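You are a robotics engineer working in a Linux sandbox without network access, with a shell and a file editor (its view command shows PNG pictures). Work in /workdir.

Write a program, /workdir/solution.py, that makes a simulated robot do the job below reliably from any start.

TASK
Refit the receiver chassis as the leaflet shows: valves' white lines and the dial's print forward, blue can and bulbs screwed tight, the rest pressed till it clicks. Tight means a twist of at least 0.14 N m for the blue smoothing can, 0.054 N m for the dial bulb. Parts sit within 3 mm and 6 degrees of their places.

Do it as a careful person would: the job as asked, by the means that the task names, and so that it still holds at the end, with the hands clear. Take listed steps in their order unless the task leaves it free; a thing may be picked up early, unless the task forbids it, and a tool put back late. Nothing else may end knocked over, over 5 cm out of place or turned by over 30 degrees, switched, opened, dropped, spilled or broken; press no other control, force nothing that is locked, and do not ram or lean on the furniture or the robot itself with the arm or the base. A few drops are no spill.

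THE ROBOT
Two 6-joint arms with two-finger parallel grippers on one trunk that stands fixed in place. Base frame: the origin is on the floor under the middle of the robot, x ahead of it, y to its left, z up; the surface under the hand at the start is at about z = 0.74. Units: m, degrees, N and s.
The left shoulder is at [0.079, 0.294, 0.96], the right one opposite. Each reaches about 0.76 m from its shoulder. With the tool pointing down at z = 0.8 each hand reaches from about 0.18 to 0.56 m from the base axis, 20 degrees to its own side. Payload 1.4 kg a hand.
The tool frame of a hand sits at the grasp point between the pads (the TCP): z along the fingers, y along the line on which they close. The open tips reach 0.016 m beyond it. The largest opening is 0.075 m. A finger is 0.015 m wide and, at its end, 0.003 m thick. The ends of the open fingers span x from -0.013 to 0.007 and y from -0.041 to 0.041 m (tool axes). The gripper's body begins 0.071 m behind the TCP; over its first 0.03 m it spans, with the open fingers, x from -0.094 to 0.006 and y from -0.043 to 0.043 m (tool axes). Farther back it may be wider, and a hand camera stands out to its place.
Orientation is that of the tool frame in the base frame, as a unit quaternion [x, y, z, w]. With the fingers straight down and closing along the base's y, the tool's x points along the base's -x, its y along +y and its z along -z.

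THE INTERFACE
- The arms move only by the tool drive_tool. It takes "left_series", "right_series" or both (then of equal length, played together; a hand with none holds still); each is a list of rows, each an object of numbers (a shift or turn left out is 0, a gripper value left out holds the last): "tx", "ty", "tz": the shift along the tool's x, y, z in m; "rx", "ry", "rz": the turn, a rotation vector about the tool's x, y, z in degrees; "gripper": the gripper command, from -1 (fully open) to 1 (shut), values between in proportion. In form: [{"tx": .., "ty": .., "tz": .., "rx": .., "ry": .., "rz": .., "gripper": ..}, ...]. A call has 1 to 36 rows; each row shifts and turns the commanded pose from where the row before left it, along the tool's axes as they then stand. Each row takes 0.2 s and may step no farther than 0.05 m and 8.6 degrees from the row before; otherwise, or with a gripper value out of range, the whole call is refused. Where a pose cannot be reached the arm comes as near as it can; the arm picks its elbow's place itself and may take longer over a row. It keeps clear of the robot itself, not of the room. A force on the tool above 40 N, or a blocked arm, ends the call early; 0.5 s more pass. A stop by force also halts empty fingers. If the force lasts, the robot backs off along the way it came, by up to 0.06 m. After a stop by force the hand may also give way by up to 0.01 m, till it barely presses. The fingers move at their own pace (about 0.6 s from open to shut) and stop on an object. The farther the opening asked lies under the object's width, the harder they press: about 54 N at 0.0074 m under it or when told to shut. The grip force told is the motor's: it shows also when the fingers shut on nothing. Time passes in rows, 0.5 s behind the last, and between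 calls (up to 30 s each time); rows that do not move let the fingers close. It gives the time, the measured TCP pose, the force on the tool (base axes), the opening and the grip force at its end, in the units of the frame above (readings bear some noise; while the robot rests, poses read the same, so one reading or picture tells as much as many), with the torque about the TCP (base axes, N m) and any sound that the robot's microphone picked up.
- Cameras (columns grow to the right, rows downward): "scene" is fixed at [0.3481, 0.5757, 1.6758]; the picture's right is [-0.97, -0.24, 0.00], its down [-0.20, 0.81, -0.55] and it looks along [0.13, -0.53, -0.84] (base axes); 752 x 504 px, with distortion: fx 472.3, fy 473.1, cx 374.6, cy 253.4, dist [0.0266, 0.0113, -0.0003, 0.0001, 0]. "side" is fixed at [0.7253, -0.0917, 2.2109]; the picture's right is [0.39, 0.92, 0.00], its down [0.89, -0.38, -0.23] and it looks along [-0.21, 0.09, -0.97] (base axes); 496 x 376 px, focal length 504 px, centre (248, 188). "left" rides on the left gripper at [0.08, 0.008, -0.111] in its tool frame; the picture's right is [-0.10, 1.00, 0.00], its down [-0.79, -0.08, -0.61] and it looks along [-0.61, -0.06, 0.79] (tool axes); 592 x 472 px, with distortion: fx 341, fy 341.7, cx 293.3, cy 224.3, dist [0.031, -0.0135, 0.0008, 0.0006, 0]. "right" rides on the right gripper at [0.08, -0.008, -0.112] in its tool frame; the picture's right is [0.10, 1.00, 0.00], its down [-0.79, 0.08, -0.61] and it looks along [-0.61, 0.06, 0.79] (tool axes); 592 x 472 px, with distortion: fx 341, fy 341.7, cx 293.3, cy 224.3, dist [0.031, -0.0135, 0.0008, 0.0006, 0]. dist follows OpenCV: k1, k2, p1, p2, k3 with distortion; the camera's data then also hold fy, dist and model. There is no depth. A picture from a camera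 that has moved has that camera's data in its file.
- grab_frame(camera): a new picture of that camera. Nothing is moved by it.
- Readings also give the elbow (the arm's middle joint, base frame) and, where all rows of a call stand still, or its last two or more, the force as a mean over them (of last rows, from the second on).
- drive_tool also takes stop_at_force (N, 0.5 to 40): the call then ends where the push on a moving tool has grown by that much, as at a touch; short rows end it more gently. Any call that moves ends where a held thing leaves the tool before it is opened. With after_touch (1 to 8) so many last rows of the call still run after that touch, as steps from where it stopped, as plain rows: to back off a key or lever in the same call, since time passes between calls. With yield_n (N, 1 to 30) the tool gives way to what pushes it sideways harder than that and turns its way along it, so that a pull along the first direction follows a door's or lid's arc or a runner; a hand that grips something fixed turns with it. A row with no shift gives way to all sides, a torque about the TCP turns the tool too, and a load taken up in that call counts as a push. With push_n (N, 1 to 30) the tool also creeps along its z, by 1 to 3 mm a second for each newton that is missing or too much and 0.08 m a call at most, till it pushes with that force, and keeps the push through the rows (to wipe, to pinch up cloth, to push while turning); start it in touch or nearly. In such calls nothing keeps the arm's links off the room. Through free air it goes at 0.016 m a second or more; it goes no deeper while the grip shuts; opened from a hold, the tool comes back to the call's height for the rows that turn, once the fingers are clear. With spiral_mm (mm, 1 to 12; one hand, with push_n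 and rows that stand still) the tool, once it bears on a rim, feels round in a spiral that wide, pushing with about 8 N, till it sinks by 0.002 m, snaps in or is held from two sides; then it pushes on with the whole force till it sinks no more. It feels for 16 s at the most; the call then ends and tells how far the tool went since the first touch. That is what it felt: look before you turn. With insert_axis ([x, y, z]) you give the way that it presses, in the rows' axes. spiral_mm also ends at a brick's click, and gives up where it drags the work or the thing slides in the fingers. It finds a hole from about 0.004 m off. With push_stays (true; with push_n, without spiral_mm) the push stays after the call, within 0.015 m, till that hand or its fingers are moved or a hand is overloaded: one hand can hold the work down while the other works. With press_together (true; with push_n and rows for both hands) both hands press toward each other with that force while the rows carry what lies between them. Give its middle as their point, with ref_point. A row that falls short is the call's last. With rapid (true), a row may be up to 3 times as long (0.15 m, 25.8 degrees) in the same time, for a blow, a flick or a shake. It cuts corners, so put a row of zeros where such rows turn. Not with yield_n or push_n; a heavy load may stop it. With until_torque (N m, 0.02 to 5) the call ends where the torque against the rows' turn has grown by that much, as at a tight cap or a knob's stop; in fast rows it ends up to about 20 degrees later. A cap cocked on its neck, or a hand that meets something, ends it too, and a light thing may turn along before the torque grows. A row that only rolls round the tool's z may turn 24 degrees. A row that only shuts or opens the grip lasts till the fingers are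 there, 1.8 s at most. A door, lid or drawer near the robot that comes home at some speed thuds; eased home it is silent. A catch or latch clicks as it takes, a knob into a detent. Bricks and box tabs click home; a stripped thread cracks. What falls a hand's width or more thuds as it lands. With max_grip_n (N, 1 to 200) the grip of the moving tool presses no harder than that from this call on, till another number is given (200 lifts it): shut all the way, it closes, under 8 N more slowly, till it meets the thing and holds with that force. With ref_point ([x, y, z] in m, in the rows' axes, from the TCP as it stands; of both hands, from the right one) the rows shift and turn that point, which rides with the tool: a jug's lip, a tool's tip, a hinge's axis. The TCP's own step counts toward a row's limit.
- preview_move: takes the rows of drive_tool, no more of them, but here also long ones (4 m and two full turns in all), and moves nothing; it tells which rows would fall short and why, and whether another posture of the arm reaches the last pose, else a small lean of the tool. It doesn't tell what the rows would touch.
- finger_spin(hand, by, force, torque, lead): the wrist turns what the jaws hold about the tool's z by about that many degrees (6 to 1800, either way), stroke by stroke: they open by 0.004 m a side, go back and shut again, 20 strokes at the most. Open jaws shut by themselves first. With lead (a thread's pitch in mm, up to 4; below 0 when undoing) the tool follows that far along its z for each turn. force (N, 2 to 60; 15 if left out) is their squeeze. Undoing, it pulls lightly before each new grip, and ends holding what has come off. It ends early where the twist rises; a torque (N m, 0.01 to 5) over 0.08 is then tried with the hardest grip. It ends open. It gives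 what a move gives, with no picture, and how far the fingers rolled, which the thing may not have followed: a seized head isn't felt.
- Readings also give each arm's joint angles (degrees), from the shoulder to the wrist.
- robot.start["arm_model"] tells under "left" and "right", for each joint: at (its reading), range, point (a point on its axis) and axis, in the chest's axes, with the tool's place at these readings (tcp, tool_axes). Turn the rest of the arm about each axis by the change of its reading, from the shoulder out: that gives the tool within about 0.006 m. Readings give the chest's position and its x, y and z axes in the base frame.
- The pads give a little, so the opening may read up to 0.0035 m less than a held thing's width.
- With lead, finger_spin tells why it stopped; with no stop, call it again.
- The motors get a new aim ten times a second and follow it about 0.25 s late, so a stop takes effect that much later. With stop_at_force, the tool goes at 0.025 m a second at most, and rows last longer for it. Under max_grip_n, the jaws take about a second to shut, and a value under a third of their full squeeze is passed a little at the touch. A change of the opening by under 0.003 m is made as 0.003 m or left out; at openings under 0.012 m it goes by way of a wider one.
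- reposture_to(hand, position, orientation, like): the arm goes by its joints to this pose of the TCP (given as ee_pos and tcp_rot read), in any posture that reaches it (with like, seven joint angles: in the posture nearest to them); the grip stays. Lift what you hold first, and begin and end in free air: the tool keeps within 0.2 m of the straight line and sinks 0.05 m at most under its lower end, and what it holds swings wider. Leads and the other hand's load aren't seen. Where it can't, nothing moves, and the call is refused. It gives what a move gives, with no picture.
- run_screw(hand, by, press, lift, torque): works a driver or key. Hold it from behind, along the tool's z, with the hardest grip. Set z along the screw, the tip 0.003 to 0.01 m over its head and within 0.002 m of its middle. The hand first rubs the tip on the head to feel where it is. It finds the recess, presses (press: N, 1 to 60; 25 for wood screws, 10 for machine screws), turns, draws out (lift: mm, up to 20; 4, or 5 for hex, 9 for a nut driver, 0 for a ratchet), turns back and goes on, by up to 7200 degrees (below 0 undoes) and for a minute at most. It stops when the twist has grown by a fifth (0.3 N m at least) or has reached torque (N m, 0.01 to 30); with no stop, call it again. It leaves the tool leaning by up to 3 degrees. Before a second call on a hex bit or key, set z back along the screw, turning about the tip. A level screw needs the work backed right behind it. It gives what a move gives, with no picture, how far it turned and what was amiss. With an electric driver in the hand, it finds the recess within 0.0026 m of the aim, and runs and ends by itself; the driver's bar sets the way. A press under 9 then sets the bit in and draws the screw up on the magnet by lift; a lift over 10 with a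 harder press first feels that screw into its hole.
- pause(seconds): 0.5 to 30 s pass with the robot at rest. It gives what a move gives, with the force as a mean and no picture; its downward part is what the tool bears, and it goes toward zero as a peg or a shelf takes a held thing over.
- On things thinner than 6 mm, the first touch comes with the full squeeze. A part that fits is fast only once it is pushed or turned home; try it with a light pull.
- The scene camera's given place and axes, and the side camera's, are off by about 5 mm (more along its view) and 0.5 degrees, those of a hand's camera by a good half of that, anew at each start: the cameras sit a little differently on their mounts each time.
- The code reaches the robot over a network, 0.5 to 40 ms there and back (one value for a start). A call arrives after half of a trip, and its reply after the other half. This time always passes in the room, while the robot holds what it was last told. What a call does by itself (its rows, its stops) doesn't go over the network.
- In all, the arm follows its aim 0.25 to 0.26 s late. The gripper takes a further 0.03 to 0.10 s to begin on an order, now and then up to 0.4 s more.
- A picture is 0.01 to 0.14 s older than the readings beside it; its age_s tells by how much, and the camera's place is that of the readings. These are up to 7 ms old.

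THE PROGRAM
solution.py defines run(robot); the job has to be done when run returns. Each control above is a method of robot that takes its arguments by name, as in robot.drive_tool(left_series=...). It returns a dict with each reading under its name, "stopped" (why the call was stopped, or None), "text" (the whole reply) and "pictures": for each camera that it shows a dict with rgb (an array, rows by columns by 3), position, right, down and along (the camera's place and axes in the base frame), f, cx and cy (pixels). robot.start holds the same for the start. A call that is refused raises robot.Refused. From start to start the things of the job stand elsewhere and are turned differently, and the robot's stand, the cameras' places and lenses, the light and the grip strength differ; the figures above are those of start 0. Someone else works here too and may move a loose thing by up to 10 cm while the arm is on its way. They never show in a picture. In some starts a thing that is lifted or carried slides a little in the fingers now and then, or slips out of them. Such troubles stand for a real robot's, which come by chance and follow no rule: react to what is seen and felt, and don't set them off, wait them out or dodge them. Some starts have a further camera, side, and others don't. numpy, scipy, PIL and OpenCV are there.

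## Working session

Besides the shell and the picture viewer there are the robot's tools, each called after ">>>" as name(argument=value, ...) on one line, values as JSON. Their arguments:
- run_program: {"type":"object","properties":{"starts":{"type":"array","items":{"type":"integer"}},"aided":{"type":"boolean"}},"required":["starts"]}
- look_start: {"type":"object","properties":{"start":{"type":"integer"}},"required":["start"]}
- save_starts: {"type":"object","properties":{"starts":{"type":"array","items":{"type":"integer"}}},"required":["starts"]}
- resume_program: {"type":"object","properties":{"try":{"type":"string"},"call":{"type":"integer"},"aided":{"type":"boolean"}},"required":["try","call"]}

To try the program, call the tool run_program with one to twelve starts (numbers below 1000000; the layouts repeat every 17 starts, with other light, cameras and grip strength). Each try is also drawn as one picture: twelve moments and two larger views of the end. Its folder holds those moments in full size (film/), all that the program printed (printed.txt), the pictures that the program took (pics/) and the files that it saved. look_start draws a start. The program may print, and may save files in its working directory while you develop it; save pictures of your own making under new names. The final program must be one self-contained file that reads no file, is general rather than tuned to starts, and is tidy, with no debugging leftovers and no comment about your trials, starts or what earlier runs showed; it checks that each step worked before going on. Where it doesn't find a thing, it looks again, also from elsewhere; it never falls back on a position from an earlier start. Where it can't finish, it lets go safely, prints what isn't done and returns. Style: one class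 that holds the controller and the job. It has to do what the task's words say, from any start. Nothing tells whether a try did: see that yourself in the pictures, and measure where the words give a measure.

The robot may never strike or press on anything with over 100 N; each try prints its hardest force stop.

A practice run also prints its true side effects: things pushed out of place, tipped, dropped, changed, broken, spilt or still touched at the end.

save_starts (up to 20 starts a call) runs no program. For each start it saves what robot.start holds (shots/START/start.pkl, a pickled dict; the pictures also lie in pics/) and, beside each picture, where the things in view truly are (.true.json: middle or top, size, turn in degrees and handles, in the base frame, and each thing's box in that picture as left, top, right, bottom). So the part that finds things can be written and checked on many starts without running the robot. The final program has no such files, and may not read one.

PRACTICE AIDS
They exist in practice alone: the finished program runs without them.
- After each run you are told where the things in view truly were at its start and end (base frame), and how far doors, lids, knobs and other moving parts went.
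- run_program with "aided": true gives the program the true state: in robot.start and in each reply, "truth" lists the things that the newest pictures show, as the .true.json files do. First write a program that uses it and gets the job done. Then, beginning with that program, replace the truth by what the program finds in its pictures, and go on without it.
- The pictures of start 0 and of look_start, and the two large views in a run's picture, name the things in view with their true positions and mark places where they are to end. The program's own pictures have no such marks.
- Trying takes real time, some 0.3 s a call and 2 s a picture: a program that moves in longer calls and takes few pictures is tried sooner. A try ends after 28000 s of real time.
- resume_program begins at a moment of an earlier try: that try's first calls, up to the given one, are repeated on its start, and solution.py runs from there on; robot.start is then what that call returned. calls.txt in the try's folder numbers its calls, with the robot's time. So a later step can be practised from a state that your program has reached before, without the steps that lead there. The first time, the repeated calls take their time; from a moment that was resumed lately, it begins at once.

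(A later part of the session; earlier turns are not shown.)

```bash
cd /workdir && ls && wc -l src/* && cat build.sh ed.py
```

```text
__pycache__
ba0.py
ba1.py
build.sh
camposes.pkl
cl.py
core.py
dev.py
ed.py
fr.npy
lg.sh
lib0.py
log.txt
mont.py
off0.py
params.pkl
pics
pmodel.py
runs
sec.sh
shots
solution.py
src
src_021
st.py
start0
t1.py
t10.py
t11.py
t2.py
t3.py
t4.py
t5.py
t6.py
t7.py
t8.py
t9.py
tab.py
tr.py
v
x1.py
x2.py
xfull.py
zo.py
zoom.py
  466 src/a_geom.py
  192 src/b_models.py
   33 src/c0_head.py
  153 src/c_track.py
  126 src/d_move.py
   79 src/e_look.py
   92 src/f_find.py
   57 src/g_plan.py
  182 src/h_work.py
   20 src/j_job.py
 1400 total
#!/bin/bash
# build.sh [extra files appended]
cd /workdir; cat src/a_geom.py src/b_models.py src/c0_head.py src/c_track.py src/d_move.py $(ls src/[e-z]_*.py 2>/dev/null) > core.py; cat core.py "$@" > solution.py; python -m py_compile solution.py
def sub(f,a,b):
    f='/workdir/'+f; s=open(f).read(); assert s.count(a)==1,(f,a,s.count(a)); open(f,'w').write(s.replace(a,b))
def method(f,name,new):
    """replace a whole def (method or function) by new text"""
    import re
    f='/workdir/'+f; s=open(f).read()
    m=re.search(r'^( *)def '+name+r'\(',s,re.M); assert m,name
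    ind=m.group(1); rest=s[m.end():]
    e=re.search(r'\n\n+(?= {0,%d}[^ \n])'%len(ind),rest)
    end=m.end()+(e.start() if e else len(rest.rstrip('\n')))
    open(f,'w').write(s[:m.start()]+new.strip('\n')+s[end:])
```

```bash
cd /workdir && cat src/a_geom.py src/b_models.py src/c0_head.py
```

```text
import itertools
from contextlib import suppress
from functools import partial
from types import SimpleNamespace as Data

import cv2
import numpy as np
from scipy.spatial import ConvexHull
from scipy.spatial.distance import cdist
from scipy.spatial.transform import Rotation

MM = 0.001
DEG = np.pi / 180
UP = np.array([0.0, 0.0, 1.0])
HANDS = ("left", "right")


# ---------------------------------------------------------------- rigid frames

def rot(vector):
    return cv2.Rodrigues(np.asarray(vector, float))[0]


def rotvec(matrix):
    return Rotation.from_matrix(matrix).as_rotvec()


def frame(rotation=None, origin=(0, 0, 0)):
    out = np.eye(4)
    if rotation is not None:
        out[:3, :3] = rotation
    out[:3, 3] = origin
    return out


def level(origin, yaw=0.0):
    """An upright frame, turned by yaw degrees."""
    return frame(rot(UP * yaw * DEG), origin)


def inv(pose):
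    return frame(pose[:3, :3].T, -pose[:3, :3].T @ pose[:3, 3])


def carry(pose, points):
    return np.asarray(points) @ pose[:3, :3].T + pose[:3, 3]


def nudge(six):
    """The frame of a shift and a rotation vector."""
    return frame(rot(six[3:]), six[:3])


def as_six(pose):
    return np.r_[pose[:3, 3], rotvec(pose[:3, :3])]


def adjoint(pose):
    """Turns a small nudge of this frame into the same motion in the room's axes."""
    turn = pose[:3, :3]
    return np.block([[turn, np.cross(pose[:3, 3], turn.T).T], [0 * turn, turn]])


def shifted(pose, by):
    return frame(pose[:3, :3], pose[:3, 3] + by)


def apart(first, second):
    """How far two frames are from each other: millimetres and degrees."""
    six = as_six(inv(first) @ second)
    return length(six[:3]) / MM, length(six[3:]) / DEG


def heading_of(vector):
    return np.arctan2(vector[1], vector[0]) / DEG


def yaw_of(pose):
    return heading_of(pose[:, 0])


def tilt_of(pose):
    return np.arccos(np.clip(pose[2, 2], -1, 1)) / DEG


def wrap(degrees):
    return (degrees + 180) % 360 - 180


def length(vectors):
    return np.linalg.norm(vectors, axis=-1)


def unit(vectors):
    return vectors / (length(vectors)[..., None] + 1e-12)


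# ---------------------------------------------------------------- solids
# A shape is a list of solids. Each solid carries points along its edges, one
# row each: place, tangent, the two faces' normals, crease flag, edge length.

def edge_rows(points, tangents, first, second, crease, step):
    columns = [np.broadcast_to(c, points.shape) for c in (points, tangents, first, second)]
    return np.hstack(columns + [np.tile([float(crease), step], (len(points), 1))])


def lathe(colour, profile, at=(0, 0, 0), trust=1.0, shiny=False):
    """An upright turned solid. The profile (mm) runs (radius, height) from the
    bottom up the outside; a third entry changes the colour from there on. A
    shiny solid may look lighter or darker than what lies behind it."""
    at = np.array(at) * MM
    rz = np.array([p[:2] for p in profile], float) * MM
    colours = []
    for point in profile[:-1]:
        colour = point[2] if len(point) > 2 else colour
        colours.append(colour)
    run = np.diff(rz, axis=0)
    normal = unit(run[:, ::-1] * [1, -1])
    rows = []
    for i, (radius, height) in enumerate(rz):
        if radius < 0.5 * MM:
            continue
        a, b = max(i - 1, 0), min(i, len(run) - 1)
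        count = int(2 * np.pi * radius / MM) + 4
        angle = np.arange(count) * 2 * np.pi / count
        out = np.c_[np.cos(angle), np.sin(angle), 0 * angle]
        crease = a == b or normal[a] @ normal[b] < 0.55 or colours[a] != colours[b]
        rows.append(edge_rows(at + out * radius + UP * height, np.cross(UP, out),
                              out * normal[a, 0] + UP * normal[a, 1],
                              out * normal[b, 0] + UP * normal[b, 1],
                              crease, 2 * np.pi * radius / count))
    middle = (rz[:, 1].min() + rz[:, 1].max()) / 2
    return Data(planes=None, at=at, rz=rz[:-1], run=run, normal=normal, trust=trust, shiny=shiny,
                colours=np.array(colours, float), edges=np.vstack(rows),
                centre=at + UP * middle, reach=length(rz - [0, middle]).max())


def hull(colour, corners, trust=1.0):
    """The convex solid over the corners (mm)."""
    corners = np.array(list(corners), float) * MM
    mesh = ConvexHull(corners)
    rows = []
    for a, neighbours in enumerate(mesh.neighbors):
        for k, b in enumerate(neighbours):
            first, second = mesh.equations[a, :3], mesh.equations[b, :3]
            if b < a or first @ second > 0.99999:
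                continue
            p, q = corners[np.sort(np.delete(mesh.simplices[a], k))]
            count = int(length(q - p) / MM) + 1
            points = p + np.outer((np.arange(count) + 0.5) / count, q - p)
            rows.append(edge_rows(points, unit(q - p), first, second, first @ second < 0.55,
                                  length(q - p) / count))
    centre = (corners.min(0) + corners.max(0)) / 2
    return Data(planes=np.unique(mesh.equations.round(8), axis=0), trust=trust, shiny=False,
                colours=np.array([colour], float), edges=np.vstack(rows),
                centre=centre, reach=length(corners - centre).max())


def block(colour, xs, ys, zs, at=(0, 0, 0), trust=1.0):
    return hull(colour, np.array(list(itertools.product(xs, ys, zs))) + at, trust)


def hit_solid(solid, eye, rays):
    """Where unit rays meet a solid: distance, surface normal and colour."""
    if solid.planes is not None:
        normals = solid.planes[:, :3]
        slope = rays @ normals.T
        t = -(normals @ eye + solid.planes[:, 3]) / np.where(slope == 0, 1e-12, slope)
        entry = np.where(slope < 0, t, -np.inf)
        near, far = entry.max(1), np.where(slope >= 0, t, np.inf).min(1)
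        return (np.where((near < far) & (near > 0), near, np.inf), normals[entry.argmax(1)],
                np.repeat(solid.colours, len(rays), 0))
    o = eye - solid.at
    nr, nz = solid.normal.T
    dx, dy, dz = rays.T[:, :, None]
    rest = (solid.normal * solid.rz).sum(1) - nz * o[2]
    a = nr ** 2 * (dx ** 2 + dy ** 2) - (nz * dz) ** 2 + 1e-15
    b = nr ** 2 * (o[0] * dx + o[1] * dy) + rest * nz * dz
    root = np.sqrt(np.maximum(b * b - a * (nr ** 2 * (o[0] ** 2 + o[1] ** 2) - rest ** 2), 0))
    t = np.stack([(-b - root) / a, (-b + root) / a])
    r = np.hypot(o[0] + t * dx, o[1] + t * dy) - solid.rz[:, 0]
    z = o[2] + t * dz - solid.rz[:, 1]
    along = (r * solid.run[:, 0] + z * solid.run[:, 1]) / (solid.run ** 2).sum(1)
    on = (np.abs(r * nr + z * nz) < 1e-6) & (along >= 0) & (along <= 1) & (t > 0)
    t = np.where(on, t, np.inf).min(0)
    face, t = t.argmin(1), t.min(1)
    out = unit((o + np.minimum(t, 9)[:, None] * rays) * [1, 1, 0])
    return t, out * nr[face, None] + UP * nz[face, None], solid.colours[face]


def cast(scene, rays):
    """Trace unit rays through a scene {name: (shape, pose in the camera)}: for
    each the distance, the shaded colour and the number of the thing met."""
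    depth, owner = np.full(len(rays), np.inf), np.full(len(rays), -1)
    colour = np.tile(np.array(BACKDROP, float), (len(rays), 1))
    for number, (shape, pose) in enumerate(scene.values()):
        eye, local = inv(pose)[:3, 3], rays @ pose[:3, :3]
        for solid in shape:
            to = solid.centre - eye
            near = np.flatnonzero(np.maximum(local @ to, 0) ** 2 > to @ to - solid.reach ** 2)
            if len(near):
                t, normal, paint = hit_solid(solid, eye, local[near])
                front = t < depth[near]
                near = near[front]
                depth[near], owner[near] = t[front], number
                colour[near] = paint[front] * (0.72 + 0.28 * normal[front, 2:])
    return depth, colour, owner


def contour(solid, eye):
    """The creases and silhouette of a solid that face the eye: place, tangent, length."""
    rows = solid.edges
    view = eye - rows[:, :3]
    first, second = (view * rows[:, 6:9]).sum(1) > 0, (view * rows[:, 9:12]).sum(1) > 0
    found = [rows[(first != second) | (first & (rows[:, 12] > 0))][:, [0, 1, 2, 3, 4, 5, 13]]]
    if solid.planes is None:
        o = eye - solid.at
        for (r, z), (dr, dz) in zip(solid.rz, solid.run):
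            cosine = (r + dr / dz * (o[2] - z)) / np.hypot(o[0], o[1]) if dz > 1e-5 else 2
            if abs(cosine) < 1:
                count = int(np.hypot(dr, dz) / MM) + 1
                along = (np.arange(count)[:, None] + 0.5) / count
                for angle in np.arctan2(o[1], o[0]) + np.arccos(cosine) * np.array([-1, 1]):
                    out = np.array([np.cos(angle), np.sin(angle), 0])
                    run = out * dr + UP * dz
                    found.append(np.c_[solid.at + out * r + UP * z + along * run,
                                       np.tile(np.r_[unit(run), length(run) / count], (count, 1))])
    return np.vstack(found)


# ---------------------------------------------------------------- pictures

def make_view(picture, camera):
    """A picture with its lens, its given place and its colour gradients."""
    u, _, v = np.linalg.svd(np.array([picture["right"], picture["down"], picture["along"]]).T)
    return softened(Data(image=np.asarray(picture["rgb"], np.float32), camera=camera + " camera",
                         pose=frame(u @ v, picture["position"]),
                         focal=np.float32([picture["f"], picture.get("fy", picture["f"])]),
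                         centre=np.float32([picture["cx"], picture["cy"]]),
                         dist=np.float32(picture.get("dist", np.zeros(5)))), 0.7)


def softened(view, blur):
    image = cv2.GaussianBlur(view.image, (0, 0), blur)
    slope = [cv2.Sobel(image, cv2.CV_32F, *order, scale=0.125) for order in ((1, 0), (0, 1))]
    size = np.sqrt((slope[0] ** 2 + slope[1] ** 2).sum(2))
    return Data(**{**vars(view), "image": image, "slope": slope, "size": size,
                   "grain": 1.0 + 1.5 * float(np.percentile(size[::3, ::3], 35))})


def project(view, points):
    depth = np.maximum(points[..., 2], 1e-3)
    x, y = np.clip(points[..., 0] / depth, -1.5, 1.5), np.clip(points[..., 1] / depth, -1.5, 1.5)
    k1, k2, p1, p2 = view.dist[:4]
    r = x * x + y * y
    k = 1 + k1 * r + k2 * r * r
    bent = [x * k + 2 * p1 * x * y + p2 * (r + 2 * x * x), y * k + p1 * (r + 2 * y * y) + 2 * p2 * x * y]
    return np.stack(bent, -1) * view.focal + view.centre


def lens_slope(view, points):
    """How pixels move with their points: (point, 2, 3)."""
    here = project(view, points)
    return np.stack([project(view, points + step) - here for step in np.eye(3) * 1e-5], -1) / 1e-5


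def rays_of(view, pixels):
    flat = ((np.asarray(pixels, float) - view.centre) / view.focal).reshape(-1, 1, 2)
    flat = cv2.undistortPoints(flat, np.eye(3), view.dist).reshape(-1, 2)
    return unit(np.c_[flat, np.ones(len(flat))])


def in_picture(view, pixels, margin=3):
    return ((pixels > margin) & (pixels < np.array(view.size.shape[::-1]) - 1 - margin)).all(-1)


def sample(image, pixels):
    return cv2.remap(image, pixels.astype(np.float32), None, cv2.INTER_LINEAR)


def expected_edges(view, scene, name, spacing):
    """The edge points of one thing that the camera should see, about spacing
    pixels apart, with their normals and the change of colour across them."""
    shape, pose = scene[name]
    eye = inv(pose)[:3, 3]
    rows = [contour(solid, eye) for solid in shape]
    solid = np.repeat(np.arange(len(shape)), [len(r) for r in rows])
    trust, rows = np.array([s.trust for s in shape])[solid], np.vstack(rows)
    points = carry(pose, rows[:, :3])
    pixels = project(view, points)
    run = project(view, carry(pose, rows[:, :3] + rows[:, 3:6] * rows[:, 6:])) - pixels
    walked = np.cumsum(length(run) * trust * (in_picture(view, pixels) & (points[:, 2] > 0.02)))
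    keep = np.flatnonzero(np.diff(walked // spacing, prepend=0))
    if not len(keep):
        return None
    pixels, normals = pixels[keep], unit(run[keep, ::-1] * [1, -1])
    sides = rays_of(view, np.r_[pixels - 0.8 * normals, pixels + 0.8 * normals])
    depth, colour, owner = (np.array(np.split(a, 2)) for a in cast(scene, sides))
    away = length(points[keep])
    step = colour[1] - colour[0]
    shiny = np.array([s.shiny for s in shape])[solid[keep]] & (owner[0] != owner[1])
    weight = np.clip(length(step) / 70, 0.5 * shiny, 1)
    seen = (depth.min(0) > 0.985 * away - 0.003) & (owner == list(scene).index(name)).any(0) & (weight > 0.17)
    if not seen.any():
        return None
    return Data(points=rows[keep[seen], :3], pixels=pixels[seen], normals=normals[seen],
                step=unit(step[seen]), weight=weight[seen], open=((owner < 0).any(0) | shiny)[seen])


def edge_response(view, edges, pixels, strict=False):
    """How strongly the picture changes as expected at pixels (edge, trial, 2):
    the plain gradient, and its share of all change there (at most 1)."""
    across = sum(sample(view.slope[k], pixels) * edges.normals[:, None, k, None] for k in (0, 1))
    plain = (across * edges.step[:, None]).sum(2)
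    if not strict:
        plain = np.where(edges.open[:, None], length(across), plain)
    return plain, plain / (sample(view.size, pixels) + view.grain)


def match_edges(view, edges, pixels, reach):
    """Seek each edge along its normal: the offset in pixels and how sure it is."""
    offsets = np.arange(-reach - 0.5, reach + 0.6, 0.5)
    plain, share = edge_response(view, edges, pixels[:, None] + offsets[:, None] * edges.normals[:, None])
    before, here, after = plain[:, :-2], plain[:, 1:-1], plain[:, 2:]
    sure = np.where((here >= before) & (here > after) & (share[:, 1:-1] > 0.3), share[:, 1:-1], 0)
    best = (sure * np.exp(-0.5 * (offsets[1:-1] / reach) ** 2)).argmax(1)
    row = np.arange(len(best))
    low, high = plain[row, np.maximum(best - 1, 0)], plain[row, np.minimum(best + 3, len(offsets) - 1)]
    fine = np.clip(0.5 * (high - low) / np.maximum(2 * here[row, best] - low - high, 1e-6), -0.5, 0.5)
    return offsets[best + 1] + fine, sure[row, best]


# ---------------------------------------------------------------- arms

# An arm's errors: six joint offsets, four sags (per N m), and the misalignment of its foot.
ARM_ERRORS = np.r_[np.zeros(6), np.array([0.04, 0.12, 0.3, 1.2]) * DEG, np.zeros(6)]
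ARM_SPREAD = np.r_[np.array([0.7, 0.7, 1, 1.5, 1.8, 2, 0.05, 0.1, 0.3, 0.7]) * DEG, [2.5 * MM] * 3, [0.7 * DEG] * 3]
PLAY = np.array([1.5, 1.5, 1.5, 0.3, 0.3, 0.3])
STIFFNESS = np.array([80, 80, 80, 10, 10, 10]) * DEG
STRETCHED = 20  # the least angle asked of an elbow
WIGGLE = np.array([0.6, 0.9, -0.9, 1.2, 1.2, 1.2])


def make_arm(model, chest):
    real = [0, 1, 3, 4, 5, 6]
    u, _, v = np.linalg.svd(np.array(model["tool_axes"]).T)
    return Data(real=real, at=np.array(model["at"])[real], range=np.array(model["range"])[real],
                points=carry(chest, np.array(model["point"])[real]),
                axes=unit(np.array(model["axis"])[real]) @ chest[:3, :3].T,
< truncated lines 350-411 >
...e_arm(arm, aim)[0])
    return bent(arm, aim, (np.cross(axes, point - points) @ force + axes @ torque) / STIFFNESS)


def leaning(yaw, lean):
    """The tool's orientation with level jaws, leaning from straight down toward the heading yaw."""
    return rot(yaw * DEG * UP) @ rot((0, -lean * DEG, 0)) @ np.diag([-1.0, 1.0, -1.0])


def reading(reply, hand):
    return frame(Rotation.from_quat(reply[hand + "_tcp_rot"]).as_matrix(), reply[hand + "_ee_pos"])


def other_than(hand):
    return HANDS[hand == HANDS[0]]


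def fingers_of(hand):
    return [hand + " first finger", hand + " second finger"]


def straight(start, end, step, turn=7):
    """Poses on the straight way, at most step metres and turn degrees apart."""
    shift, spin = end[:3, 3] - start[:3, 3], rotvec(end[:3, :3] @ start[:3, :3].T)
    count = int(max(length(shift) / step, length(spin) / DEG / turn)) + 1
    return [frame(rot(spin * u) @ start[:3, :3], start[:3, 3] + shift * u)
            for u in np.arange(1, count + 1) / count]


def swung(arm, start, end, step, turn=7):
    """Poses on the way that turns all joints evenly."""
    first, last = solve_arm(arm, start)[0], solve_arm(arm, end)[0]
    way = [start] + [chain(arm, joints)[0] for joints in np.linspace(first, last, 120)[1:-1]] + [end]
    poses = [start]
    for here, beyond in zip(way, way[1:]):
        six = as_six(inv(poses[-1]) @ beyond)
        if length(six[:3]) > step or length(six[3:]) > turn * DEG:
            poses += straight(poses[-1], here, step, turn)
    return poses[1:] + straight(poses[-1], end, step, turn)


def eased(arm, pose, point, spare):
    """The pose, leaning out or in about a point as far as it takes to have that much reach to spare."""
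    axis, best = unit(np.cross(pose[:3, 3] - arm.points[0], UP)), (-np.inf, pose)
    for lean in sorted(np.arange(-45, 45, 0.5), key=abs):
        leant = frame(rot(axis * lean * DEG), point) @ shifted(pose, -point)
        best = max(best, (solve_arm(arm, leant)[1], leant), key=lambda tried: tried[0])
        if best[0] >= spare:
            break
    return best[1]


def raised(arm, pose, height):
    """The pose lifted to a height, leaning as the reach there demands."""
    lifted = shifted(pose, UP * (height - pose[2, 3]))
    return eased(arm, lifted, lifted[:3, 3], 3)


# ---------------------------------------------------------------- what the things look like
# Sizes in mm. Every thing has its origin under its middle, x to its back, y to the left.

STEEL, BROWN, IVORY, ZINC = (150, 148, 138), (50, 26, 18), (215, 208, 188), (95, 88, 78)
BRASS, BLACK, MAT, WOOD = (165, 118, 25), (32, 31, 29), (65, 95, 68), (175, 132, 88)
COPPER, BLUE, GREEN, CREAM = (170, 70, 25), (35, 58, 135), (25, 95, 55), (225, 200, 150)
TIN, RED, GOLD, GREY = (175, 172, 160), (185, 28, 22), (170, 128, 32), (118, 116, 114)
GRIPPER, BACKDROP = (45, 43, 40), (175, 155, 125)

TABLE_Z = 0.74
DECK, BACK_ROW, MIDDLE_ROW, FRONT_ROW = 42, 58.7, -9.3, -71.3


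def white_line(top):
    return [block(IVORY, (-15.5, -15.3), (-1.55, 1.55), (25.8, top)), block(IVORY, (-13.2, -13), (-1.55, 1.55), (11, 17.8))]


def valve(colour, height):
    return [lathe(BROWN, [(0, 0), (12.9, 0), (12.9, 17.8, colour), (14.9, 25.8), (15.25, height / 2 + 6),
                          (13.7, height - 19.7), (10.1, height - 10.8), (3.2, height - 6.2, BRASS),
                          (3.2, height - 0.4), (0, height - 0.4)])] + white_line(height - 31)


GLASS_VALVE = [lathe(BROWN, [(0, 0), (12.9, 0), (12.9, 17.8), (0, 17.8)]),
               lathe((110, 105, 92), [(12.9, 17.8), (14.9, 25.8), (15.25, 52), (14.4, 77), (0, 77)], trust=0),
               lathe((75, 68, 60), [(14.4, 77), (12.3, 84), (7, 90), (0, 92)], trust=0.5, shiny=True)] + white_line(67)
SCREEN = [lathe(TIN, [(20.1, 0), (20.1, 62), (17.4, 62, (70, 68, 62)), (17.4, 0)], shiny=True)]
COIL_CAN = [lathe(BROWN, [(0, 0), (9.5, 0), (9.5, 10, COPPER), (16.7, 10), (16.7, 64), (14.7, 66), (3, 66, BLACK), (0, 66)])]
BLUE_CAN = [lathe(ZINC, [(0, 0), (7.8, 0), (7.8, 11, BLUE), (15.8, 11), (15.8, 68.5), (14.3, 70), (13, 70, STEEL), (0, 70)])]
DRUM = [lathe(BRASS, [(0, 0), (6, 0), (6, 11.7, CREAM), (25, 11.7), (25, 24), (6, 24, BRASS), (0, 24)])]
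PLUG = [lathe(GREEN, [(0, 0), (7.3, 0), (7.3, 9), (10.7, 9), (10.7, 24), (9.7, 25), (0, 25)])]
BULB = [lathe(BRASS, [(0, 0), (4.7, 0), (4.7, 14.6), (0, 14.6)]),
        lathe((195, 190, 175), [(4.7, 14.6), (6.7, 19.6), (7.5, 23.1), (7, 26.6), (5.5, 30.1), (3.5, 30.9), (0, 31)], shiny=True)]
DIAL = [block((24, 26, 20), (-2, 2), (-74.8, 74.8), (0, 56)), block(RED, (-2.4, -2.2), (-2, 2), (2, 54)),
        *(block(GOLD, (-2.2, -2), (y - 0.9, y + 0.9), (2.4, 53.6), trust=0.5) for y in (-70.3, 70.3)),
        *(block(GOLD, (-2.2, -2), (-69.4, 69.4), (z - 0.9, z + 0.9), trust=0.3) for z in (3.3, 52.7))]
STAND = [block(WOOD, (-19.8, 19.8), (-50, 50), (0, 17.7))]
LEAFLET = [hull((205, 190, 165), [(x, y, z) for y in (-212, 212) for x, z in ((0, 2), (3, 0), (146, 262), (149, 260))], 0.3)]
BENCH = [block(MAT, (-400, 400), (-480, 480), (-1, 0), trust=0.15),
         block(WOOD, (-700, 420), (-520, -472), (0, 700), trust=0)]


def part(shape, hand, seat, rest, rim, width, grip, pad=4, over=0, keyed=False, clicks=True, twist=0.0,
         turns=np.arange(-180, 180, 7.5), skews=(0,), backs=(0,)):
    opening = max(width + 14, 28) * MM
    return Data(**locals())


# The leaflet's steps, in their order. seat: where the part's foot ends on the chassis; rest and
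# rim: the heights at which it stands loosely and at which it enters; width and grip: across the
# jaws, and the height to hold it at; pad: how far beyond the TCP it is held; over: how far it
# slides down a valve before it enters; twist: the torque that counts as tight.
PARTS = {
    "gold valve": part(valve(GOLD, 82), "left", (BACK_ROW, -2, 42.3), 50.5, 54, 30.5, 44, keyed=True),
    "red valve": part(valve(RED, 82), "left", (BACK_ROW, 128, 42.3), 50.5, 54, 30.5, 44, keyed=True),
    "first screen": part(SCREEN, "left", (BACK_ROW, 128, 42), 44, 54, 40, 46, over=72),
    "second screen": part(SCREEN, "left", (BACK_ROW, -2, 42), 44, 54, 40, 46, over=72),
    "first coil can": part(COIL_CAN, "right", (BACK_ROW, 63, 42.5), 44, 52, 33.5, 52),
    "second coil can": part(COIL_CAN, "right", (BACK_ROW, -67.1, 42.5), 44, 52, 33.5, 52),
    "black valve": part(valve(BLACK, 86), "left", (MIDDLE_ROW, -66, 42.3), 50.5, 54, 30.5, 46, keyed=True),
    "glass valve": part(GLASS_VALVE, "left", (MIDDLE_ROW, -2, 42.3), 50.5, 54, 30.5, 50, keyed=True),
    "grey valve": part(valve(GREY, 74), "left", (MIDDLE_ROW, 62, 42.3), 50.5, 54, 30.5, 40, keyed=True),
    "blue can": part(BLUE_CAN, "right", (MIDDLE_ROW, -130, 42.7), 48, 53, 31.6, 56, twist=0.14),
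    "tuning drum": part(DRUM, "left", (MIDDLE_ROW, 128, 71), 72, 82, 50, 20, pad=9),
    "voltage plug": part(PLUG, "right", (FRONT_ROW, -142, 42), 44, 51, 21.4, 20, pad=12),
    "first bulb": part(BULB, "right", (FRONT_ROW, 102, 56), 59.5, 66.5, 15, 23, pad=10, twist=0.054),
    "second bulb": part(BULB, "right", (FRONT_ROW, -102, 56), 59.5, 66.5, 15, 23, pad=10, twist=0.054),
    "dial glass": part(DIAL, "right", (-73.3, 0, 42), 42, 66, 4, 44, keyed=True, clicks=False, turns=(-90, 90),
                       skews=range(-20, 21, 4), backs=(0, 22)),
}

# The racks, and the places (mm) of the holes that are cut in them for the parts.
RACKS = {
    "valve tray": {"gold valve": (-64, -33), "red valve": (0, -33), "black valve": (64, -33),
                   "tuning drum": (-64, 33), "grey valve": (0, 33), "glass valve": (64, 33)},
    "can tray": {"second bulb": (-64, -33), "blue can": (0, -33), "second coil can": (64, -33),
                 "first bulb": (-64, 33), "voltage plug": (0, 33), "first coil can": (64, 33)},
    "dial stand": {"dial glass": (0, 0)},
}
HOLE_FLOOR = 6
SCREW_GRIP = 24  # N: the pads slip before a thread can strip
SLIDE = (2, 0.3, 7, 1, 7, 1)  # mm and degrees: how a part may shift between the pads
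NOWHERE = level((0, 0, -5))


def tray_shape(rack):
    shape = [block(WOOD, (-92, 92), (-60, 60), (0, 15))]
    for name, hole in RACKS[rack].items():
        radius = PARTS[name].shape[0].rz[1, 0] / MM + 1
        shape.append(lathe((110, 78, 45), [(radius, 15.1), (0, 15.1)], hole + (0,), trust=0.7))
    return shape


def chassis_shape():
    def ring(colour, name, outer, inner, top, floor=()):
        return lathe(colour, [(outer, DECK), (outer, top), (inner + 1.3, top), (inner, top - 1.3), (inner, DECK + 0.2), *floor],
                     PARTS[name].seat[:2] + (0,))

    tuner = (MIDDLE_ROW, 128, 0)
    shape = [block(STEEL, (-94, 94), (-161.5, 161.5), (4.2, DECK), trust=0.5),
             block((125, 112, 95), (-22, 22), (-22, 22), (69.3, 70.8), tuner),
             block((80, 75, 65), (-22, 22), (-22, 22), (DECK, 43.5), tuner, trust=0.3),
             lathe((70, 65, 60), [(17, DECK), (17, 69.3)], tuner, trust=0),
             lathe(BRASS, [(2.9, 70.8), (2.9, 81.1), (1.9, 82.1), (0, 82.1)], tuner),
             block(BLACK, (33.9, 87.4), (-157.9, -104.3), (47.9, 73.7)),
             block(BLACK, (38, 83.4), (-154, -108.3), (73.7, 88), trust=0),
             ring(ZINC, "blue can", 14.9, 8.2, 52.9), ring(BROWN, "voltage plug", 12.8, 7.7, 51)]
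    shape += [ring(BROWN, name, 16.9, 13.5, 53.8, [(0, DECK + 0.2)]) for name in PARTS if "valve" in name]
    shape += [ring(IVORY, name, 17, 9.8, 51.7) for name in PARTS if "coil" in name]
    for side in (1, -1):
        shape.append(lathe(BROWN, [(6.7, DECK), (6.7, 55.8, BRASS), (7.5, 55.8), (7.5, 66.6),
                                   (4.7, 66.6, BROWN), (4.7, 55.8), (0, 55.8)], (FRONT_ROW, side * 102, 0)))
        shape += [block(BLACK, (face * 2.8, face * 5.4), (side * 62.1, side * 79.5), (DECK, 65.9), (-73.3, 0, 0))
                  for face in (1, -1)]
    return shape


def finger_shape(side):
    tip = [(3.7, 0.2, 15.7), (-7.1, 0.2, 17.2), (3.7, 2.6, 15.7), (-7.1, 2.6, 17.2)]
    knuckle = [(3.7, 0.2, -11), (3.7, 7.4, -11), (-19.3, 0.2, 4.2), (-19.3, 4.2, 4.2)]
    root = [(3.7, 24.3, -51.6), (-54.9, 0.2, -51.6), (-54.9, 20, -51.6), (3.7, 0.2, -51.6)]
    return [hull(GRIPPER, np.array(tip + knuckle) * [1, side, 1]),
            hull(GRIPPER, np.array(knuckle + root) * [1, side, 1]),
            block(GRIPPER, (-70, 4), (0, side * 25), (-70, -50), trust=0)]


CHASSIS = chassis_shape()
PALM = [block(GRIPPER, (-94, 7), (-50, 50), (-110, -59), trust=0)]
FINGERS = {side: finger_shape(side) for side in (1, -1)}


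def fixture(shape, hands, xs, ys, yaws=(0, -22, 22)):
    return Data(shape=shape, hands=hands, places=[level((x, y, TABLE_Z), yaw) for yaw in yaws for y in ys for x in xs])


# What stands on the bench, which hands look at it, and the middles of the fields in which it is sought.
FIELD = (35, 35, 0, 0, 0, 4)
FIXTURES = {
    "chassis": fixture(CHASSIS, HANDS, (0.57, 0.39, 0.75), (0, -0.18, 0.18)),
    "leaflet": fixture(LEAFLET, (), (0.75,), (0, -0.18, 0.18)),
    "valve tray": fixture(tray_shape("valve tray"), ("left",), (0.52, 0.34, 0.7), (0.2, 0.38)),
    "first screen": fixture(SCREEN, ("left",), (0.52, 0.34, 0.7), (0.38, 0.2, 0.02), (0,)),
    "second screen": fixture(SCREEN, ("left",), (0.52, 0.34, 0.7), (0.38, 0.2, 0.02), (0,)),
    "can tray": fixture(tray_shape("can tray"), ("right",), (0.52, 0.34, 0.7), (-0.2, -0.38)),
    "dial stand": fixture(STAND, ("right",), (0.52, 0.34, 0.7), (-0.38, -0.2), range(-135, -20, 22)),
}


def outline_points(shape, every):
    return np.vstack([solid.edges[::every, :3] for solid in shape])


FINGER_POINTS = np.vstack([outline_points(FINGERS[1][:1], 5), outline_points(FINGERS[1][1:], 10)])
BODY_POINTS = np.vstack([
    outline_points(PALM + [block(GRIPPER, (-78, -10), (-34, 34), (-200, -110))], 14),
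    outline_points([block(GRIPPER, (-10, 85), (-10, 10), (-127, -117))], 9),
    carry(frame(rot((0, -38 * DEG, 0)), np.array([88, 0, -121]) * MM),
          outline_points([block(GRIPPER, (-13, 13), (-21, 21), (-13, 13))], 5))])


def hand_points(gap):
    """Points on the hand and its camera, for keeping clear of things."""
    finger = FINGER_POINTS + [0, gap / 2, 0]
    return np.vstack([finger, finger * [1, -1, 1], BODY_POINTS])


def distance_to(solid, points):
    if solid.planes is not None:
        beyond = points @ solid.planes[:, :3].T + solid.planes[:, 3]
    else:
        ends = np.vstack([solid.rz, solid.rz + solid.run])
        x, y, z = (points - solid.at).T
        beyond = np.c_[np.hypot(x, y) - ends[:, 0].max(), z - ends[:, 1].max(), ends[:, 1].min() - z]
    return length(np.maximum(beyond, 0)) + np.minimum(beyond.max(1), 0)


def clearance(obstacles, points, enough=0.05):
    """The least distance from the points to the obstacles (shape, inverse pose)."""
    for shape, back in obstacles:
        local = carry(back, points)
        for solid in shape:
            near = local[length(local - solid.centre) < solid.reach + max(enough, 0)]
            if len(near):
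                enough = min(enough, distance_to(solid, near).min())
    return enough


def hold_on(spec, lean, turn, back=0):
    """The tool's pose against a part that it holds, so many mm short of its middle."""
    return level(UP * spec.grip * MM, turn) @ frame(leaning(0, lean), (-back * MM, 0, 0)) @ level((4 * MM, 0, -spec.pad * MM))


class Trouble(Exception):
    """A step did not work out."""


class ChassisRefit:
    """Sees the bench, drives both arms and fits the parts in the leaflet's order."""

    def __init__(self, robot):
        self.robot = robot
        self.nodes, self.arms, self.cov = {}, {}, np.zeros((0, 0))
        self.done, self.unread, self.sounds, self.entered = [], set(), "", None
        self.seats = {name: spec.seat for name, spec in PARTS.items()}
        start = robot.start
        chest = frame(np.array(start["chest axes"]).T, start["chest position"])
        self.add("bench", None, level((0.6, 0, TABLE_Z)), BENCH, (10, 10, 0, 0, 0, 0.5))
        self.fixed = [camera for camera in ("scene", "side") if camera in start["pictures"]]
        for camera in self.fixed:
            view = make_view(start["pictures"][camera], camera)
            self.add(view.camera, None, view.pose, spread=(4, 4, 7, 0.4, 0.4, 0.4))
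        for hand in HANDS:
            arm = self.arms[hand] = make_arm(start["arm_model"][hand], chest)
            arm.slot, arm.errors = self.new_slot(len(ARM_SPREAD)), ARM_ERRORS.copy()
            self.cov[arm.slot, arm.slot] = np.diag(ARM_SPREAD ** 2)
            arm.aim = arm.read = reading(start, hand)
            arm.mount = inv(arm.read) @ make_view(start["pictures"][hand], hand).pose
            arm.holds, arm.droop, arm.doubt = None, np.zeros(6), 1.0
            self.add(hand + " flange", hand, np.eye(4), spread=(1.2, 1.2, 1.2, 0.2, 0.2, 0.2))
            self.add(hand + " hand", hand + " flange", np.eye(4), PALM, PLAY)
            self.add(hand + " camera", hand + " hand", arm.mount, spread=(2.5, 2.5, 3, 0.3, 0.3, 0.3))
        self.take(start)
```

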